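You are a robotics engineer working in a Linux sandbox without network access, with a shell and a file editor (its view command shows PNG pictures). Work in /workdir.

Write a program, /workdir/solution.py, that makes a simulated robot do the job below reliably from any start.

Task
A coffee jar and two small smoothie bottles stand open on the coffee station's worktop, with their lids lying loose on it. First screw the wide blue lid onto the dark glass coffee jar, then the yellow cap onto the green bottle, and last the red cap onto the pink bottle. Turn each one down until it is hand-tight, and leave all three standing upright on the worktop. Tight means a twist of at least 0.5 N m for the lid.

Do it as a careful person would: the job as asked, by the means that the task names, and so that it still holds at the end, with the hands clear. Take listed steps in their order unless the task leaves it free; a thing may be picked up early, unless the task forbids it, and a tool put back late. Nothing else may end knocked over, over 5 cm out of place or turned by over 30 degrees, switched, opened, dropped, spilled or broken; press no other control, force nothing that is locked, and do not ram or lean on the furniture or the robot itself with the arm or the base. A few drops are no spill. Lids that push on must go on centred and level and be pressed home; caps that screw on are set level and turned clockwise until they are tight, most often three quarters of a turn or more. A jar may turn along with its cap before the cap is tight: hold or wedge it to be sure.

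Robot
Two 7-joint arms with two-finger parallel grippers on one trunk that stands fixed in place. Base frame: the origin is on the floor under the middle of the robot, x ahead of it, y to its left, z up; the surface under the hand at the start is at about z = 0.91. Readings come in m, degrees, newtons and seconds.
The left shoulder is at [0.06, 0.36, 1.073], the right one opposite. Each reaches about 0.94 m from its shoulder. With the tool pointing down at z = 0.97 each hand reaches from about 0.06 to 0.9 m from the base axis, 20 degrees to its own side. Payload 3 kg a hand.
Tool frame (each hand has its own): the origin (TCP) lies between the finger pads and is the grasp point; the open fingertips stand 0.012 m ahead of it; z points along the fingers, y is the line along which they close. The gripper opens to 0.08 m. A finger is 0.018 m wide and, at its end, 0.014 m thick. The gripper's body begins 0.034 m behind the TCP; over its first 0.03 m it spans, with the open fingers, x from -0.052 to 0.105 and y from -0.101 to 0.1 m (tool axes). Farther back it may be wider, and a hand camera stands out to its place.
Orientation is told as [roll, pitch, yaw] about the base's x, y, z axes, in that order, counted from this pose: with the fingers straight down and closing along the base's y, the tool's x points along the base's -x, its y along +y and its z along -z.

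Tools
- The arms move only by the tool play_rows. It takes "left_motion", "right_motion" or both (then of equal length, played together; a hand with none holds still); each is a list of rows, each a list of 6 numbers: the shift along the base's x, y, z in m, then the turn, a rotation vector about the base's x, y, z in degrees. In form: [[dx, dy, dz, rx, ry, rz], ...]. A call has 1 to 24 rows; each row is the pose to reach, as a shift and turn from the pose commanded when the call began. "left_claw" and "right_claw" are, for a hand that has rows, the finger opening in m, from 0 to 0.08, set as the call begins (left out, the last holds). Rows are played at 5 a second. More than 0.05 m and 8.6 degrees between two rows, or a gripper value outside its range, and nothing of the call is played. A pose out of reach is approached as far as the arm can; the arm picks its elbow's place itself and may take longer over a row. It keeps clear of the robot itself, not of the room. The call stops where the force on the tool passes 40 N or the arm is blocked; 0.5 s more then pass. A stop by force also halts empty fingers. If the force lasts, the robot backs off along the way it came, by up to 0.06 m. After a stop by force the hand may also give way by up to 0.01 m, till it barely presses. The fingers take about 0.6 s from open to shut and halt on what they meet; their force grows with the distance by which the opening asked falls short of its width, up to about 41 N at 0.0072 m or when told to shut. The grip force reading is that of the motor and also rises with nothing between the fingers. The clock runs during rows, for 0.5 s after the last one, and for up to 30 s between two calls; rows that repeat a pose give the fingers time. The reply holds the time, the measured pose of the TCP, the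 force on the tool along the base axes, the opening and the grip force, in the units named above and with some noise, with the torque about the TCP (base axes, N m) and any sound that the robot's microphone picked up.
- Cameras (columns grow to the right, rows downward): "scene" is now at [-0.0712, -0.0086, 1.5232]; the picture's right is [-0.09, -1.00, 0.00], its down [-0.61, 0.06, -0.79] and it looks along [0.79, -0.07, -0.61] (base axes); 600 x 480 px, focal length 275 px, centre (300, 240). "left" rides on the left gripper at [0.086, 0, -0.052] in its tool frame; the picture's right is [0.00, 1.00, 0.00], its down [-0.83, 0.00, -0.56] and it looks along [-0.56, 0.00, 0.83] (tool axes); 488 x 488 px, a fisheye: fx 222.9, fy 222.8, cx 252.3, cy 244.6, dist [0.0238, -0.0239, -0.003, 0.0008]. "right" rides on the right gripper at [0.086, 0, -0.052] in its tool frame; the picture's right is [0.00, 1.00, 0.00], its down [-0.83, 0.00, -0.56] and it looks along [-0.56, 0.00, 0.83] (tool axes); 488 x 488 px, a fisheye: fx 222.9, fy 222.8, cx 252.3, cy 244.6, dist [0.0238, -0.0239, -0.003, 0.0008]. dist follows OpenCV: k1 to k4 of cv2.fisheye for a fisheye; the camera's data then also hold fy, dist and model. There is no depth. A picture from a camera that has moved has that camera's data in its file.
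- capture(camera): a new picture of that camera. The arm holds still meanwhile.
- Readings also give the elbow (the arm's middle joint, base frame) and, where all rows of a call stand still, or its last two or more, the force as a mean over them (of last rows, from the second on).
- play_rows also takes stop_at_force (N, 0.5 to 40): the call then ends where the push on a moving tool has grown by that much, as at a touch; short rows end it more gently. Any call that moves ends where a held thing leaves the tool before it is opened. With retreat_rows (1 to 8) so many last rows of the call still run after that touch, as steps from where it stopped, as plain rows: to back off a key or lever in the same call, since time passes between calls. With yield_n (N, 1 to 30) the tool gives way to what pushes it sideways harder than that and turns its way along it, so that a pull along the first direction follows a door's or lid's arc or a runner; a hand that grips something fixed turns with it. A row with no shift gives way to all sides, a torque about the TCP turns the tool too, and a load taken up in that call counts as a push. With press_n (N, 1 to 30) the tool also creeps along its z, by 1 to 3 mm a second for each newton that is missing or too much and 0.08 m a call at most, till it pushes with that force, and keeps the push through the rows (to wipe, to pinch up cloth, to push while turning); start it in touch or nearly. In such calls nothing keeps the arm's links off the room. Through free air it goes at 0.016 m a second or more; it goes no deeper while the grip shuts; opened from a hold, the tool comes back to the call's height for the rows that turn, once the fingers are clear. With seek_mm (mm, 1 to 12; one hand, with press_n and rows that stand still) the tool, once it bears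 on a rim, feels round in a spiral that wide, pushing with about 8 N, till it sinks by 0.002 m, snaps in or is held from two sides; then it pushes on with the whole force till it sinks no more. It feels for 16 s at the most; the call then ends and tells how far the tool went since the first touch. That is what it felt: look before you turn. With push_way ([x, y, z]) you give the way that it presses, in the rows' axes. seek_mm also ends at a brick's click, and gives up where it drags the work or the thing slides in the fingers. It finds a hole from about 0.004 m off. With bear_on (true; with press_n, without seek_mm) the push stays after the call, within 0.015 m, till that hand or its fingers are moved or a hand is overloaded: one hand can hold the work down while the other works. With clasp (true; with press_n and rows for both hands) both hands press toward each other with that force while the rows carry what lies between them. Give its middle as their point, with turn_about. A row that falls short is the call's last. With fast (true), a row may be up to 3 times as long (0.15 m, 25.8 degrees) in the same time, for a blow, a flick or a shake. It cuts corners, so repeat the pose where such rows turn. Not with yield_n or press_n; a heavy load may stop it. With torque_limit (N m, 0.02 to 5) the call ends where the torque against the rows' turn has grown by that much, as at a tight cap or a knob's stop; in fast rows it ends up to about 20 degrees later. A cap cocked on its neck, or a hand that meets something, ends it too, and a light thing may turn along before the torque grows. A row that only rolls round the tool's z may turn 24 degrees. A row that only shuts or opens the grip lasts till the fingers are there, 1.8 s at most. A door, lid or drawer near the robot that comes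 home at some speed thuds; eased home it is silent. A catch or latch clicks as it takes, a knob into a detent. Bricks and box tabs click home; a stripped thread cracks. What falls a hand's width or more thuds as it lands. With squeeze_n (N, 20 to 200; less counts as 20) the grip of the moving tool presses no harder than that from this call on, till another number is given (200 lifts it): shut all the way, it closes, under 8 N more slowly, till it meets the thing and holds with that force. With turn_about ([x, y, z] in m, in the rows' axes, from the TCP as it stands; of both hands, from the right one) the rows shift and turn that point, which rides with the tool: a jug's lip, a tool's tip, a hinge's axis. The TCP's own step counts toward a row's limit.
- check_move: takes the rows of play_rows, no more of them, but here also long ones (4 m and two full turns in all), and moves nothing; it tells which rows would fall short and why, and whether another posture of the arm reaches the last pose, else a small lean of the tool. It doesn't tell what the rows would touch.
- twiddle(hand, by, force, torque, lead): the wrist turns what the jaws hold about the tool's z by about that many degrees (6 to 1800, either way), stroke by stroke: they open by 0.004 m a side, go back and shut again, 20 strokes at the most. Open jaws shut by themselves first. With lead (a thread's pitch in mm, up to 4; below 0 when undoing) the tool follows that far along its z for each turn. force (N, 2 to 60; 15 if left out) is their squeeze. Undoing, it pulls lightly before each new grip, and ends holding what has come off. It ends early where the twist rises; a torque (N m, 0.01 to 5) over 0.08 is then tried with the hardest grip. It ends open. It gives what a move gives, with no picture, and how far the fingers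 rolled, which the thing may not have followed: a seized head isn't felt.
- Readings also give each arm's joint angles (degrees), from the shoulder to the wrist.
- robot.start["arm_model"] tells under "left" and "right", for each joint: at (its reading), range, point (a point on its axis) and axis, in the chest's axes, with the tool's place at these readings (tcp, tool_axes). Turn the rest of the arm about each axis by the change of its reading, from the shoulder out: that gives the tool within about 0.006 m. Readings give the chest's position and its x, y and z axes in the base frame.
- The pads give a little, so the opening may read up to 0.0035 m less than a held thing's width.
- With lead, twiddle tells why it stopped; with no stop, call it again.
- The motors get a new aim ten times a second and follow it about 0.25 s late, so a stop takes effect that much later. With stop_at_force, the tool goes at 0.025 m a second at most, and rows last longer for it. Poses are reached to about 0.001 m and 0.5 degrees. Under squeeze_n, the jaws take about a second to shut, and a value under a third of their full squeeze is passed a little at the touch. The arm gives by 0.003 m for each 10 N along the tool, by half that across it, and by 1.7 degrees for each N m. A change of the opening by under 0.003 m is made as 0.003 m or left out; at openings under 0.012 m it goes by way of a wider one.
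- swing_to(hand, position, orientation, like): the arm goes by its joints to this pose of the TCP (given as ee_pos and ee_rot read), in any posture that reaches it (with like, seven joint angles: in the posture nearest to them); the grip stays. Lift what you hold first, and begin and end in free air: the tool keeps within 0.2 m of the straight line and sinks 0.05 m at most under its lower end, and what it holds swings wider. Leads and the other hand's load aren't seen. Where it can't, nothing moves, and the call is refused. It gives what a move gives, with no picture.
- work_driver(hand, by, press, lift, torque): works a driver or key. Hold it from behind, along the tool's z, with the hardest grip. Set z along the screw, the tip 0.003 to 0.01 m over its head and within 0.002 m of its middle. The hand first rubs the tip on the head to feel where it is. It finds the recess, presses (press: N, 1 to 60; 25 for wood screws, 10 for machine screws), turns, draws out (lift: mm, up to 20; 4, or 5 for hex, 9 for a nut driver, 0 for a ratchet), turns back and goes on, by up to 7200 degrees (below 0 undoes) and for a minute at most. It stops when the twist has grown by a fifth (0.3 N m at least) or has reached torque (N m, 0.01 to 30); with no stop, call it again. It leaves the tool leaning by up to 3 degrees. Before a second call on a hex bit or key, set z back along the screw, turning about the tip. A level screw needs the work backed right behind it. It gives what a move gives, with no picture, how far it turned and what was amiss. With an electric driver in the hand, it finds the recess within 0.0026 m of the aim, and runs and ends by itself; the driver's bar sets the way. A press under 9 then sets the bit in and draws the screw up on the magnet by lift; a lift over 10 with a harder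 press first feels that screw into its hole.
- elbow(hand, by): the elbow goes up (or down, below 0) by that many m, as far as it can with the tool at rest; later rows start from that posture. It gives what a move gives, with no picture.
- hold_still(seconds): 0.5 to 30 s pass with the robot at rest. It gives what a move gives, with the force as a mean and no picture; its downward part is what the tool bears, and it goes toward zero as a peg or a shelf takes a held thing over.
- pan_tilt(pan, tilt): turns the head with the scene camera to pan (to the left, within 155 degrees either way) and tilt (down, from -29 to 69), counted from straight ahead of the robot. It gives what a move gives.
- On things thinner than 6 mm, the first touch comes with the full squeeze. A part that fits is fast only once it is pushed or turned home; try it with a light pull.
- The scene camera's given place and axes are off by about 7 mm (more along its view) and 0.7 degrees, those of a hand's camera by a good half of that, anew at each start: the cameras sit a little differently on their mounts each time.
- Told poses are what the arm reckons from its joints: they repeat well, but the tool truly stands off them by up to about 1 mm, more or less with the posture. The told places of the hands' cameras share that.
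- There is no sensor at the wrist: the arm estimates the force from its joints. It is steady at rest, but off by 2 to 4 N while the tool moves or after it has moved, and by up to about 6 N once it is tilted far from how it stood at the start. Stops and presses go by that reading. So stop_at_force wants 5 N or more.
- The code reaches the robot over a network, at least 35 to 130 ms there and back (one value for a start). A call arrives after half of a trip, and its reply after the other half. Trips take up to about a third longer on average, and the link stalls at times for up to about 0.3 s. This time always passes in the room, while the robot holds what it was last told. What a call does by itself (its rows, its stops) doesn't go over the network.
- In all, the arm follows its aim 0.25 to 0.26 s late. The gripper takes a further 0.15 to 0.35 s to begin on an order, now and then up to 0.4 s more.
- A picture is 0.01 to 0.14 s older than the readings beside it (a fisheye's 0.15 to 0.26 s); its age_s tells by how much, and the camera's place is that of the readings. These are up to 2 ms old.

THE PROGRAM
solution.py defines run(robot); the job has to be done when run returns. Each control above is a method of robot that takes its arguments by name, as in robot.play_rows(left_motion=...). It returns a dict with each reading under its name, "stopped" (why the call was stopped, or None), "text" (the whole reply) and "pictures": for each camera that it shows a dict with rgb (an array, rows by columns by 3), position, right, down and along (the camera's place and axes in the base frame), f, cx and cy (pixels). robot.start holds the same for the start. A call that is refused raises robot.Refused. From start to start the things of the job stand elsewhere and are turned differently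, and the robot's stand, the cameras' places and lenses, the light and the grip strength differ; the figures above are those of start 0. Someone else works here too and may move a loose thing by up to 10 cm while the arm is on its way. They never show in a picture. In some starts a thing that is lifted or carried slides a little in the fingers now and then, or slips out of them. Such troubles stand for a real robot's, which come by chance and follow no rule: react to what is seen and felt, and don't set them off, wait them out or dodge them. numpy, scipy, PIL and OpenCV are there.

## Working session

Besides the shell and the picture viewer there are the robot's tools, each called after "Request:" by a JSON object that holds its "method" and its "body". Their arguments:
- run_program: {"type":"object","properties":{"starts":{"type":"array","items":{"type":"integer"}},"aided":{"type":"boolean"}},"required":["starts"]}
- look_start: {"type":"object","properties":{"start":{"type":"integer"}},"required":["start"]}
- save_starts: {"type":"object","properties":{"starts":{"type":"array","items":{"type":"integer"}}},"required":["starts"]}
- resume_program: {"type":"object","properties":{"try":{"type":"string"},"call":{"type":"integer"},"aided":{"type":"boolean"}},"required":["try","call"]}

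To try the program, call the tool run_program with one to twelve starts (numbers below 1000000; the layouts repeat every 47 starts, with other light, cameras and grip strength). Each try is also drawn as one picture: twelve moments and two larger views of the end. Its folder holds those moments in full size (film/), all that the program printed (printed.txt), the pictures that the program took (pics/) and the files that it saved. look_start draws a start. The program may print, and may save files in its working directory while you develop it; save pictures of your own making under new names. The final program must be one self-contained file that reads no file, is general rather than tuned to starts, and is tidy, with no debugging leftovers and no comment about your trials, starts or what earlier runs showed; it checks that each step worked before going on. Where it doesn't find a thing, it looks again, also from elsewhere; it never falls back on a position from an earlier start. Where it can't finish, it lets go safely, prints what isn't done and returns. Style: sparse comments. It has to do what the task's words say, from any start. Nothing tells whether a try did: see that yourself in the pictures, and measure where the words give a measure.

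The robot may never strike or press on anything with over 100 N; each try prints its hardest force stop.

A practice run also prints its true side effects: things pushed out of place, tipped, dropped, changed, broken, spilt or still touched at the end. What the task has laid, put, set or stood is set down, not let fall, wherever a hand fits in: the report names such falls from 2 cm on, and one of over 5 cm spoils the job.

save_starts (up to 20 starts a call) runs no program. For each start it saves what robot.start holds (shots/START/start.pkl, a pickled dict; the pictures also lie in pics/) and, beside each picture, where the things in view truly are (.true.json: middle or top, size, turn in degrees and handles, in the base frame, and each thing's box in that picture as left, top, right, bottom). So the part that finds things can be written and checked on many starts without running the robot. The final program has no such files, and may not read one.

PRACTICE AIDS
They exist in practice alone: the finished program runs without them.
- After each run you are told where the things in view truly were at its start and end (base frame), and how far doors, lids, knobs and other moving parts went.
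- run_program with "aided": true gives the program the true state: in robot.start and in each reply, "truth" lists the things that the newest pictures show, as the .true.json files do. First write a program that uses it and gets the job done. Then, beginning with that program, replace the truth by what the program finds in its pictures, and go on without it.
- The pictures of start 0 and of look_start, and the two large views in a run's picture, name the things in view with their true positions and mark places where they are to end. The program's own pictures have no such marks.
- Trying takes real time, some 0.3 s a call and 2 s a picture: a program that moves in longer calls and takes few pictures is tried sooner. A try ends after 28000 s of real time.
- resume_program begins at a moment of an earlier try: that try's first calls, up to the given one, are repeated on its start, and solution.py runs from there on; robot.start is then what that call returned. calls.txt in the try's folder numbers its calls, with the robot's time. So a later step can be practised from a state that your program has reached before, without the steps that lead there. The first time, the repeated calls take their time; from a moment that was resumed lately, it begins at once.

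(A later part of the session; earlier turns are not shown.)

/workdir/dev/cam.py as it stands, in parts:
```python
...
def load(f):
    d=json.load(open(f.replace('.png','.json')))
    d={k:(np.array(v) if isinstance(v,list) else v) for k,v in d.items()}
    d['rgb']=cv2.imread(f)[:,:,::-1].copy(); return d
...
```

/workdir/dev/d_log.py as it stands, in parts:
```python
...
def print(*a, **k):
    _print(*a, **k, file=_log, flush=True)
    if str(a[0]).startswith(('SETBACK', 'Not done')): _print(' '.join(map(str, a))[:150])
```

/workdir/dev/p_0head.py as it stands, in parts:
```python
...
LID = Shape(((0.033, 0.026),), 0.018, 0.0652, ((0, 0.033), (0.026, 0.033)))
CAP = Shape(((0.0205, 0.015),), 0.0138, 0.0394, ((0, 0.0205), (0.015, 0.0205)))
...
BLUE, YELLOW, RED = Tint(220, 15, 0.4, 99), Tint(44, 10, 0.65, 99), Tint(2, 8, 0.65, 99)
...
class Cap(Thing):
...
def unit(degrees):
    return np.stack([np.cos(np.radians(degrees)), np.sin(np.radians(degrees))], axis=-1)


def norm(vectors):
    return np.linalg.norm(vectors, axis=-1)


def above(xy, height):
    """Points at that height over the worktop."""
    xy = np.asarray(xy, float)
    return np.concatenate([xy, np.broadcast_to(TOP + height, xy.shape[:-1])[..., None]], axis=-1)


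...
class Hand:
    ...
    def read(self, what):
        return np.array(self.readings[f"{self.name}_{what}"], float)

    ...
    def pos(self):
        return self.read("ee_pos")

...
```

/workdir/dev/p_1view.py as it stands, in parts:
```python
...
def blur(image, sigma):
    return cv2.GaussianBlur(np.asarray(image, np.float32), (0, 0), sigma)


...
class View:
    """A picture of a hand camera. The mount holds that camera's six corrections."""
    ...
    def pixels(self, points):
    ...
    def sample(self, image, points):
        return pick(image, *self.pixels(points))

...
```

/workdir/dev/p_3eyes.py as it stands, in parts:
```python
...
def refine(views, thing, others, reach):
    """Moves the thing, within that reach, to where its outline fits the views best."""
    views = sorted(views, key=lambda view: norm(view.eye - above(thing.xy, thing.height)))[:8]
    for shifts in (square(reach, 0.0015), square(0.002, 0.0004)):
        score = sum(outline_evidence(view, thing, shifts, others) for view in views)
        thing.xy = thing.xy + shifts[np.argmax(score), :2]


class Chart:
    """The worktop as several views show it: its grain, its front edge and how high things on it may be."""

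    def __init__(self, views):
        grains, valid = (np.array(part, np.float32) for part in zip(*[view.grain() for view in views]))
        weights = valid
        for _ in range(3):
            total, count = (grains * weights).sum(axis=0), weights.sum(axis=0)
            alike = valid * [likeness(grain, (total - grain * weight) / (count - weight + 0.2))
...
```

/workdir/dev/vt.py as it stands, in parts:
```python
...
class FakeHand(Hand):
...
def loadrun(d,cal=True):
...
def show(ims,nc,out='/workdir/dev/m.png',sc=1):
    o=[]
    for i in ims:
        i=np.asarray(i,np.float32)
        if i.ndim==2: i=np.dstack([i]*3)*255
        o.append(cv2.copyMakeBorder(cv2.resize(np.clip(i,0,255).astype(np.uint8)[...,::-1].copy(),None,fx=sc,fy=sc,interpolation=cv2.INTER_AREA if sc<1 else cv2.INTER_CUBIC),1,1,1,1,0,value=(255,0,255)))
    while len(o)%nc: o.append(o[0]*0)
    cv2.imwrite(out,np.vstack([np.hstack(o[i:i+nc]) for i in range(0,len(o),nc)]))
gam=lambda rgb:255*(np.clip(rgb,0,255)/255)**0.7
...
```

```bash
cd /workdir && for s in 30 8 17; do cut -c1-170 runs/024_start$s/log.txt | sed 's/ F\[[^]]*\]//; s/ y-\?[0-9]*//g' | grep -v lifted; echo; done; grep lifted runs/024_start8/log.txt | cut -c1-150
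```

```text
  30 r blu took p[590.1 -169.5 927.8] w65.2/21 l[-0.1 -0.5 -4.8] t0
  39 r cof x touch 0.0 d=1.5 p[682.5 -105.7 1090.8] w65.2/21 c[-1.5 -0.3 -99.8] t0 l[-0.5 -0.3 -4.8] t0
  41 r cof x laid p[682.5 -105.7 1090.8] w79.9/0 c[-1.5 -0.3 -99.8] t0 l[-1.5 -0.3 -24.8] t0
  50 r cof x probe 169.7 p[681 -105.4 1091.7] w0.0/24 c[0 -0.6 -100.7] t0 l[0 -0.6 -25.7] t0
  64 r cof x touch -0.1 d=2.0 p[680.5 -103.7 1090.7] w65.2/21 c[-0.5 -2.3 -99.7] t0 l[-0.5 -0.3 -4.7] t0
  65 r cof x laid p[680.6 -103.7 1090.8] w79.9/0 c[-0.6 -2.3 -99.8] t0 l[-0.6 -2.3 -24.8] t0
  74 r cof x probe 169.9 p[679.8 -105.6 1091.9] w0.0/25 c[0.2 -0.4 -100.9] t0 l[0.2 -0.4 -25.9] t0
  90 r cof x touch -0.2 d=2.5 p[677 -104 1090.6] w65.5/21 c[0 -2 -99.6] t0 l[-1 0 -4.6] t0
  92 r cof x laid p[677 -104 1090.7] w79.6/0 c[0 -2 -99.7] t0 l[0 -2 -24.7] t0
 101 r cof x probe 169.8 p[678.3 -106.2 1091.8] w0.0/17 c[-1.3 0.2 -100.8] t0 l[-1.3 0.2 -25.8] t0
 117 r cof x touch -0.3 d=3.0 p[672.3 -108.7 1090.5] w65.9/22 c[3.7 1.7 -99.5] t0 l[0.7 -0.3 -4.5] t0
 119 r cof x laid p[672.3 -108.7 1090.5] w79.9/0 c[3.7 1.7 -99.5] t0 l[-3.3 -1.3 -12.5] t27
 126 r cof x probe 192.9 p[676.5 -106.9 1114.9] w0.0/31 c[-0.5 -0.1 -123.9] t0 l[-7.5 -3.1 -37.9] t26
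 141 r cof x touch 5.2 d=3.0 p[676.8 -109.5 1096] w67.0/20 c[-1.8 2.5 -105] t0 l[-0.8 -0.5 -3] t13
 143 r cof x laid p[676.8 -109.5 1096] w79.9/0 c[-1.8 2.5 -105] t0 l[0.2 -0.5 -18] t16
 151 r cof x probe 187.1 p[675.1 -107.1 1109.1] w0.0/26 c[-0.1 0.1 -118.1] t0 l[1.9 -2.9 -31.1] t15
 166 r cof x touch 4.5 d=4.0 p[679.9 -107.1 1095.3] w67.0/20 c[-3.9 0.1 -104.3] t0 l[-0.9 0.1 -2.3] t14
 168 r cof x laid p[680 -107.2 1095.3] w79.9/0 c[-4 0.2 -104.3] t0 l[1 -0.8 -18.3] t22
 175 r cof x probe 187.9 p[676.1 -106.8 1109.9] w0.0/21 c[-0.1 -0.2 -118.9] t0 l[4.9 -1.2 -32.9] t21
 191 r cof x touch 2.3 d=4.0 p[679.7 -101.9 1093.1] w65.2/18 c[-4.7 -4.1 -102.1] t0 l[-0.7 -0.1 -5.1] t3
 193 r cof x laid p[679.8 -102.1 1093.1] w79.9/0 c[-4.8 -3.9 -102.1] t0 l[1.2 1.1 -15.1] t27
 200 r cof x probe 193.9 p[675.9 -106.4 1115.9] w0.0/24 c[-0.9 0.4 -124.9] t0 l[5.1 5.4 -37.9] t26
 214 r cof x touch -2.6 d=5.0 p[672.6 -101 1088.2] w68.0/21 c[2.4 -5 -96.2] t0 l[-0.6 0 -4.2] t16
 216 r cof x laid p[671.8 -101 1087.9] w79.9/0 c[3.2 -5 -96.9] t0 l[1.2 1 -10.9] t25
 223 r cof x probe 191.6 p[675.4 -106.4 1113.6] w0.0/30 c[-0.4 0.4 -122.6] t0 l[-2.4 6.4 -36.6] t24
 241 r cof x touch -5.7 d=6.0 p[672.2 -116.2 1085.1] w68.4/20 c[3.8 -2.8 -92.1] t3 l[-0.2 0.2 -5.1] t23
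 243 r cof x laid p[672.1 -116.6 1085.5] w79.9/0 c[4.9 0.6 -93.5] t1 l[1.9 4.6 -7.5] t22
 252 r cof x probe 169.7 p[678 -113.7 1091.7] w0.0/23 c[-1 -0.3 -100.7] t0 l[-1 -0.3 -25.7] t0

  26 rel took p[580.2 -89.9 923.8] w40.0/19 l[-0.2 -0.1 -5.8] t0
  35 r gre x touch -0.2 d=1.5 p[650.4 3.2 1071.6] w40.0/20 s[-2.4 -0.2 -87.6] t0 l[-0.4 -0.2 -6.6] t0
  37 r gre x laid p[650.4 3.2 1071.7] w67.0/0 s[-2.4 -0.2 -87.7] t0 l[-4.4 1.8 -12.7] t22
  44 r gre x probe 161.8 p[648.5 2.9 1083.8] w0.0/16 s[-0.5 0.1 -99.8] t0 l[-3.5 0.1 -24.8] t19
  58 r gre x touch -0.7 d=2.0 p[648.1 4.8 1071.1] w40.0/18 s[-0.1 -1.8 -87.1] t0 l[-0.1 0.2 -5.1] t0
  60 r gre x laid p[648.1 4.8 1071.1] w67.0/0 s[-0.1 -1.8 -87.1] t0 l[-4.1 -1.8 -11.1] t0
  66 r gre x probe 157.9 p[647.7 2.6 1079.9] w0.0/16 s[1.3 0.4 -95.9] t0 l[-2.7 0.4 -19.9] t0
  82 r gre x touch -4.8 d=2.5 p[646.7 4.3 1067] w40.0/18 s[3.3 -0.3 -83] t1 l[0.3 -0.3 -6] t1
  84 r gre x laid p[646.7 4.2 1066.9] w67.0/0 s[3.3 -0.2 -82.9] t0 l[-1.7 0.8 -6.9] t0
  90 r gre x probe 158.2 p[647.8 2.6 1080.2] w0.0/17 s[2.2 1.4 -96.2] t0 l[-2.8 2.4 -20.2] t0
 106 r gre x touch -5.3 d=3.0 p[646.7 2.6 1066.5] w40.0/18 s[4.3 -0.6 -82.5] t0 l[0.3 0.4 -5.5] t0
 108 r gre x laid p[646.7 2.6 1066.4] w67.0/0 s[4.3 -0.6 -82.4] t0 l[-0.7 -0.6 -5.4] t0
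 114 r gre x probe 158.4 p[649.6 4.1 1080.4] w0.0/0 s[1.4 -2.1 -96.4] t0 l[-2.6 -2.1 -19.4] t0
 129 r gre x touch -4.1 d=3.0 p[651.4 -1.5 1067.7] w40.0/19 s[3.6 -0.5 -83.7] t0 l[-0.4 0.5 -6.7] t0
 131 r gre x laid p[651.4 -1.5 1067.7] w67.0/0 s[3.6 -0.5 -83.7] t0 l[-1.4 0.5 -6.7] t0
 137 r gre x probe 158.9 p[651.3 0.8 1080.9] w0.0/0 s[3.7 -2.8 -96.9] t0 l[-1.3 -2.8 -19.9] t0
 153 r gre x touch -4.0 d=4.0 p[659.1 -4.2 1067.8] w40.0/18 s[3.9 -0.8 -83.8] t0 l[0.9 0.2 -6.8] t0
 155 r gre x laid p[659.1 -4.2 1067.7] w67.0/0 s[3.9 -0.8 -83.7] t0 l[-1.1 0.2 -6.7] t0
 161 r gre x probe 158.9 p[654.8 -2.5 1080.9] w0.0/16 s[8.2 -2.5 -96.9] t0 l[3.2 -1.5 -19.9] t0
 177 r gre x touch -4.6 d=4.0 p[664.2 -1.6 1067.2] w40.0/17 s[3.8 -0.4 -83.2] t1 l[0.8 -0.4 -5.2] t1
 179 r gre x laid p[664.2 -1.6 1067.2] w67.0/0 s[2.8 -1.4 -83.2] t0 l[-2.2 -0.4 -6.2] t0
 186 r gre x probe 159.1 p[663.1 -5 1081.1] w0.0/0 s[3.9 2 -97.1] t0 l[-1.1 3 -20.1] t0
 201 r gre x touch -4.3 d=5.0 p[662.8 0.8 1067.5] w40.0/20 s[4.2 -0.8 -83.5] t0 l[0.2 0.2 -6.5] t0
 203 r gre x laid p[662.8 0.8 1067.5] w67.0/0 s[4.2 -0.8 -83.5] t0 l[0.2 0.2 -6.5] t0
 209 r gre x probe 159.0 p[665.5 -2.7 1081] w0.0/16 s[1.5 2.7 -97] t0 l[-2.5 3.7 -20] t0
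 225 r gre x touch -4.2 d=6.0 p[662.3 -2.2 1067.6] w40.0/20 s[3.7 -0.8 -83.6] t0 l[-0.3 0.2 -6.6] t0
 227 r gre x laid p[662.2 -2.2 1067.6] w67.0/0 s[3.8 -0.8 -83.6] t0 l[-0.2 0.2 -6.6] t0
 233 r gre x probe 159.3 p[666.1 0 1081.3] w0.0/18 s[-0.1 -3 -97.3] t0 l[-4.1 -2 -19.3] t0

  28 l red took p[630.2 49.8 923.9] w40.1/22 l[-0.2 -0.8 -5.9] t0
  48 r red x meet p[625.2 -12.5 1210] w80.0/0 l[-0.2 5.5 0] t90
  53 r red x passed p[624.9 -12.3 1210.2] w39.4/20 l[0.1 5.3 -0.2] t90
  78 r red x down p[629.8 50 922.3] w67.4/0 l[0.2 0 -5.3] t180
 122 r red took p[629.8 50.3 924.4] w39.4/22 l[0.2 -0.3 -6.4] t180
 147 l red x meet p[625.2 12.5 1209.9] w80.0/0 l[-0.2 -5.5 0.1] t90
 152 l red x passed p[625.1 12.5 1209.8] w40.1/22 l[-0.1 -5.5 0.2] t90
 176 l red x down p[629.9 50.6 922] w67.0/0 l[0.1 -0.6 -5] t0
 199 l red took p[629.9 49.6 922.9] w40.1/22 l[0.1 -0.6 -4.9] t0
 237 r blu took p[640.4 -270.1 928.1] w65.3/22 l[-0.4 0.1 -5.1] t0
 263 l blu x meet p[624.6 10.7 1210.3] w80.0/0 l[-0.6 -5.7 -0.3] t90
 267 l blu x passed p[624.5 10.9 1210.1] w64.1/22 l[-0.5 -5.9 1.9] t90
 292 l blu x down p[630.1 -20.5 926.5] w80.0/0 

  53 r gre x lifted p[647.4 3.2 1083.8] F[-0.4 -1.3 -2.2] w40.0/18 s[0.6 -0.2 -99.8] y22 t0 l[0.6 -0.2 -5.8] y90 t0
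  75 r gre x lifted p[644.3 3.6 1083.9] F[0 -1.7 -4] w40.0/17 s[3.7 -0.6 -82.9] y22 t0 l[-0.3 0.4 -6.9] y95 t0
  99 r gre x lifted p[645.1 4.7 1083.5] F[-0.1 0.7 -3.3] w40.0/18 s[4.9 -0.7 -82.5] y21 t0 l[0.9 0.3 -5.5] y94 t0
 123 r gre x lifted p[646 1.9 1083.8] F[-0.5 -2.1 -3.1] w40.0/20 s[5 -0.9 -83.8] y21 t0 l[1 0.1 -6.8] y94 t0
 146 r gre x lifted p[650 -2 1084.1] F[-0.4 -0.2 -4] w40.0/18 s[5 -1 -83.1] y22 t0 l[0 0 -6.1] y94 t0
 170 r gre x lifted p[657.9 -4 1084.2] F[-1 -1.1 -2.9] w40.0/20 s[5.1 -1 -83.2] y21 t0 l[0.1 0 -6.2] y94 t0
 194 r gre x lifted p[661.9 -2 1083.7] F[-1.1 -0.7 -4.4] w40.0/20 s[4.1 -1 -83.7] y21 t0 l[0.1 0 -5.7] y94 t0
 218 r gre x lifted p[663.4 0.9 1083.2] F[-1.3 -0.7 -3.7] w40.0/20 s[3.6 -0.9 -83.2] y21 t0 l[-0.4 0.1 -6.2] y94 t0
 242 r gre x lifted p[662 -1.9 1084.3] F[-0.7 -1.5 -4.4] w40.0/18 s[4 -0.1 -84.3] y21 t1 l[0 -0.1 -6.3] y94 t1
```

View /workdir/runs/024_start17/film.png

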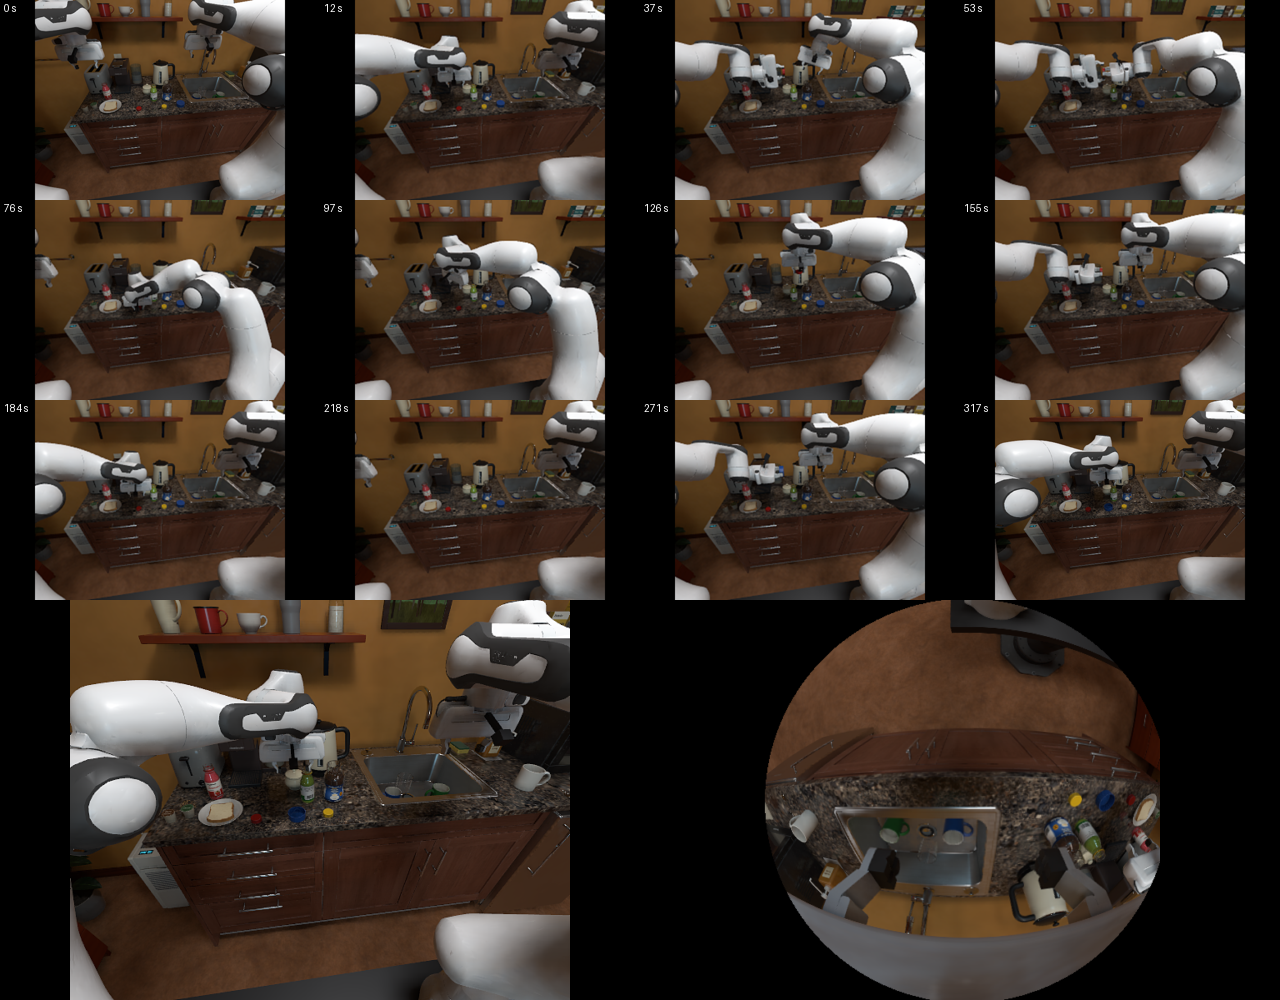

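```bash
cd /workdir
cat > dev/lk.py <<'E'
exec(open('/workdir/dev/vt.py').read())
for f in ('p_2plan','p_3eyes'): exec(open(f'/workdir/dev/{f}.py').read())
def looks(d):
    V=[]
    with open(d+'/looks.pkl','rb') as f:
        while True:
            try: v=pickle.load(f)
            except EOFError: break
            v['pic']['rgb']=cv2.imdecode(v['pic']['rgb'],1)
            w=View(v['pic'],v['mount'],FakeHand(v['rd'],v['cam'])); w.rd,w.truth,w.cam,w.things=v['rd'],v['truth'],v['cam'],v['things']; w.pos=np.array(v['rd'][v['cam']+'_ee_pos']); V.append(w)
    return V
def crop(v,p,half=60,sc=2):
    c=np.round(v.pixels(np.array(p))).astype(int); im=np.pad(v.rgb,((half,half),(half,half),(0,0)))
    return cv2.resize(gam(im[c[1]:c[1]+2*half,c[0]:c[0]+2*half]),None,fx=sc,fy=sc,interpolation=cv2.INTER_CUBIC)
E
cat > /tmp/a.py <<'E'
exec(open('/workdir/dev/lk.py').read())
V=looks('/workdir/runs/024_start17')
print([(v.cam,v.pos.round(2).tolist()) for v in V])
show([crop(v,above(v.pos[:2],0.015),75,1.6) for v in V],5)
E
python /tmp/a.py
```

```text
[('left', [0.63, 0.05, 1.12]), ('left', [0.63, 0.05, 0.97]), ('right', [0.63, 0.05, 1.12]), ('right', [0.63, 0.05, 1.12]), ('right', [0.63, 0.05, 1.12]), ('right', [0.63, 0.05, 1.12]), ('right', [0.63, 0.05, 0.97]), ('left', [0.63, 0.05, 1.12]), ('left', [0.63, 0.05, 0.97]), ('right', [0.64, -0.27, 1.12]), ('right', [0.64, -0.27, 0.97]), ('left', [0.63, -0.02, 1.12]), ('left', [0.63, -0.02, 1.12]), ('left', [0.63, -0.02, 1.12]), ('left', [0.63, -0.02, 1.12])]
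```

View /workdir/dev/m.png

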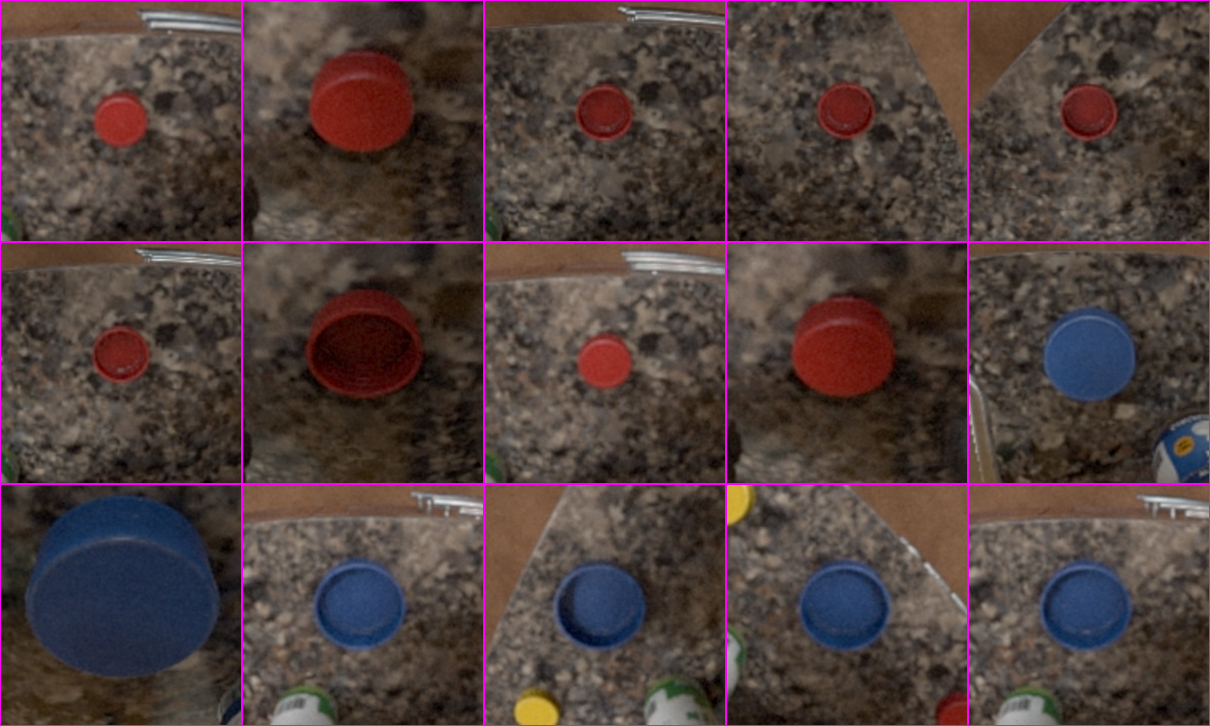

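```bash
cd /workdir && cat >> dev/p_3eyes.py <<'E'
E
python - <<'E'
s=open('/workdir/dev/p_3eyes.py').read()
s=s.replace('''class Chart:''','''def hollowness(view, cap):
    """How much darker the cap's upper side is inside than at its rim."""
    depth = np.log(blur(np.ptp(view.rgb, axis=2), 0.7) + 5)
    radii = cap.radius - np.arange(0, 0.011, 0.0005)
    rings = view.sample(depth, above(cap.xy + radii[:, None, None] * unit(np.arange(0, 360, 3)), cap.height))
    sectors = rings.reshape(len(radii), -1, 10).mean(axis=2)
    return np.median((np.maximum.accumulate(sectors)[6:] - sectors[6:]).max(axis=0))


class Chart:''',1)
open('/workdir/dev/p_3eyes.py','w').write(s)
E
cat > /tmp/a.py <<'E'
exec(open('/workdir/dev/lk.py').read())
V=looks('/workdir/runs/024_start17')
for k,v in enumerate(V):
    c=Cap('c',CAP if k<9 else LID,RED); c.xy=v.pos[:2]; refine([v],c,[],.012); print('%d:%.2f'%(k,hollowness(v,c)),end=' ')
print()
for d in RUNS:
    D,m,V=loadrun(d); o=''
    for n in ('blue lid','yellow cap','red cap'):
        for v in V:
            if v.tag.endswith(' lid') and norm(np.array(v.rd[v.cam+'_ee_pos'][:2])-D['true'][n])<0.035:
                c=Cap('c',LID if 'lid' in n else CAP,RED); c.xy=D['true'][n]; refine([v],c,[],.012); o+=' %.2f'%hollowness(v,c)
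    print(o)
for s in (30,9,17):
    for v in looks('/workdir/runs/023_start%d'%s)[10:20]:
        xy=dict((t[0],t[2]) for t in v.things).get('blue lid')
        if xy is not None and norm(xy-v.pos[:2])<.01: c=Cap('c',LID,RED); c.xy=xy; refine([v],c,[],.012); print('%.2f'%hollowness(v,c),end=' ')
E
python /tmp/a.py
```

```text
0:0.00 1:0.01 2:0.12 3:0.10 4:0.13 5:0.10 6:0.69 7:0.00 8:0.00 9:0.00 10:0.06 11:0.05 12:0.13 13:0.06 14:0.07 
 0.00 0.00 0.00 0.00 0.00 0.00
 0.00 0.00 0.00 0.00 0.00 0.00
 0.00 0.00 0.00 0.00 0.00 0.00
 0.00 0.00 0.00 0.00 0.00 0.00
 0.01 0.01 0.00 0.00 0.00 0.00
 0.00 0.01 0.00 0.00 0.00 0.00
 0.00 0.01 0.00 0.00 0.00 0.00
 0.00 0.01 0.00 0.00 0.00 0.00
0.00 0.21 0.00 0.45 0.00 0.38 
```

```bash
cd /workdir && cat > /tmp/a.py <<'E'
exec(open('/workdir/dev/lk.py').read())
ims=[]
for s in (30,9,17):
    for v in looks('/workdir/runs/023_start%d'%s)[10:20]:
        xy=dict((t[0],t[2]) for t in v.things).get('blue lid')
        if xy is not None and norm(xy-v.pos[:2])<.01 and v.pos[2]<1:
            c=Cap('c',LID,RED); c.xy=xy; refine([v],c,[],.012)
            for p in np.column_stack(v.pixels(above(c.xy+.033*unit(np.arange(0,360,15)),.026))).round().astype(int): v.rgb[p[1],p[0]]=255
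            ims.append(crop(v,above(xy,.02),100,1.6))
show(ims,3)
E
python /tmp/a.py
```

```text
(no output)
```

View /workdir/dev/m.png

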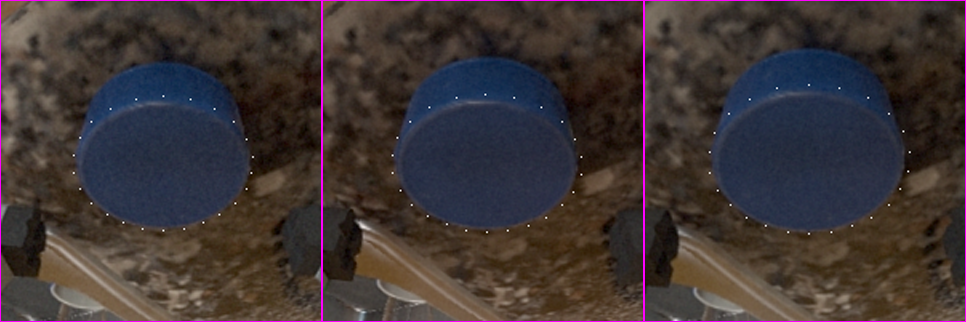

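```bash
cd /workdir && cat > /tmp/a.py <<'E'
exec(open('/workdir/dev/lk.py').read())
def hol(view,cap,ch,q,sig=.7):
    depth=np.log(blur(ch(view.rgb),sig)+5)
    radii=cap.radius-np.arange(0.001,0.013,0.0005)
    rings=view.sample(depth,above(cap.xy+radii[:,None,None]*unit(np.arange(0,360,3)),cap.height))
    s=rings.reshape(len(radii),-1,10).mean(axis=2)
    return np.percentile((np.maximum.accumulate(s)[5:]-s[5:]).max(axis=0),q)
def inner(view,cap,ch,sig=.7):
    depth=np.log(blur(ch(view.rgb),1.2)+5)
    radii=np.linspace(.3,1,8)*(cap.radius-.005)
    s=view.sample(depth,above(cap.xy+radii[:,None,None]*unit(np.arange(0,360,10)),cap.height))
    return s.std()
UPR,DOWN=[],[]
for k,v in enumerate(looks('/workdir/runs/024_start17')):
    c=Cap('c',CAP if k<9 else LID,RED); c.xy=v.pos[:2]; refine([v],c,[],.012)
    if v.pos[2]>1: (DOWN if k in(2,3,4,5,11,12,13,14) else UPR).append((v,c))
for d in RUNS:
    D,m,V=loadrun(d)
    for n in ('blue lid','yellow cap','red cap'):
        for v in V:
            if v.tag.endswith(' lid') and norm(np.array(v.rd[v.cam+'_ee_pos'][:2])-D['true'][n])<0.035:
                c=Cap('c',LID if 'lid' in n else CAP,RED); c.xy=D['true'][n]; refine([v],c,[],.012); UPR.append((v,c))
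for nm,ch in (('chroma',lambda a:np.ptp(a,axis=2)),('value',lambda a:a.max(2))):
    for f,fn in (('h50',lambda v,c:hol(v,c,ch,50)),('h75',lambda v,c:hol(v,c,ch,75)),('std',lambda v,c:inner(v,c,ch))):
        print(nm,f,'up',np.sort([fn(*a) for a in UPR])[-5:].round(2),'down',np.round([fn(*a) for a in DOWN],2))
E
python /tmp/a.py
```

```text
chroma h50 up [0.01 0.01 0.01 0.02 0.02] down [0.12 0.09 0.13 0.09 0.11 0.13 0.1  0.12]
chroma h75 up [0.03 0.03 0.03 0.04 0.04] down [0.15 0.15 0.25 0.15 0.15 0.47 0.15 0.18]
chroma std up [0.13 0.13 0.14 0.15 0.16] down [0.1  0.09 0.14 0.1  0.13 0.28 0.14 0.13]
value h50 up [0.03 0.03 0.04 0.04 0.04] down [0.24 0.17 0.24 0.17 0.25 0.26 0.23 0.21]
value h75 up [0.07 0.07 0.07 0.08 0.08] down [0.28 0.19 0.39 0.24 0.47 0.95 0.44 0.47]
value std up [0.11 0.12 0.12 0.12 0.12] down [0.08 0.08 0.15 0.08 0.14 0.31 0.15 0.14]
```

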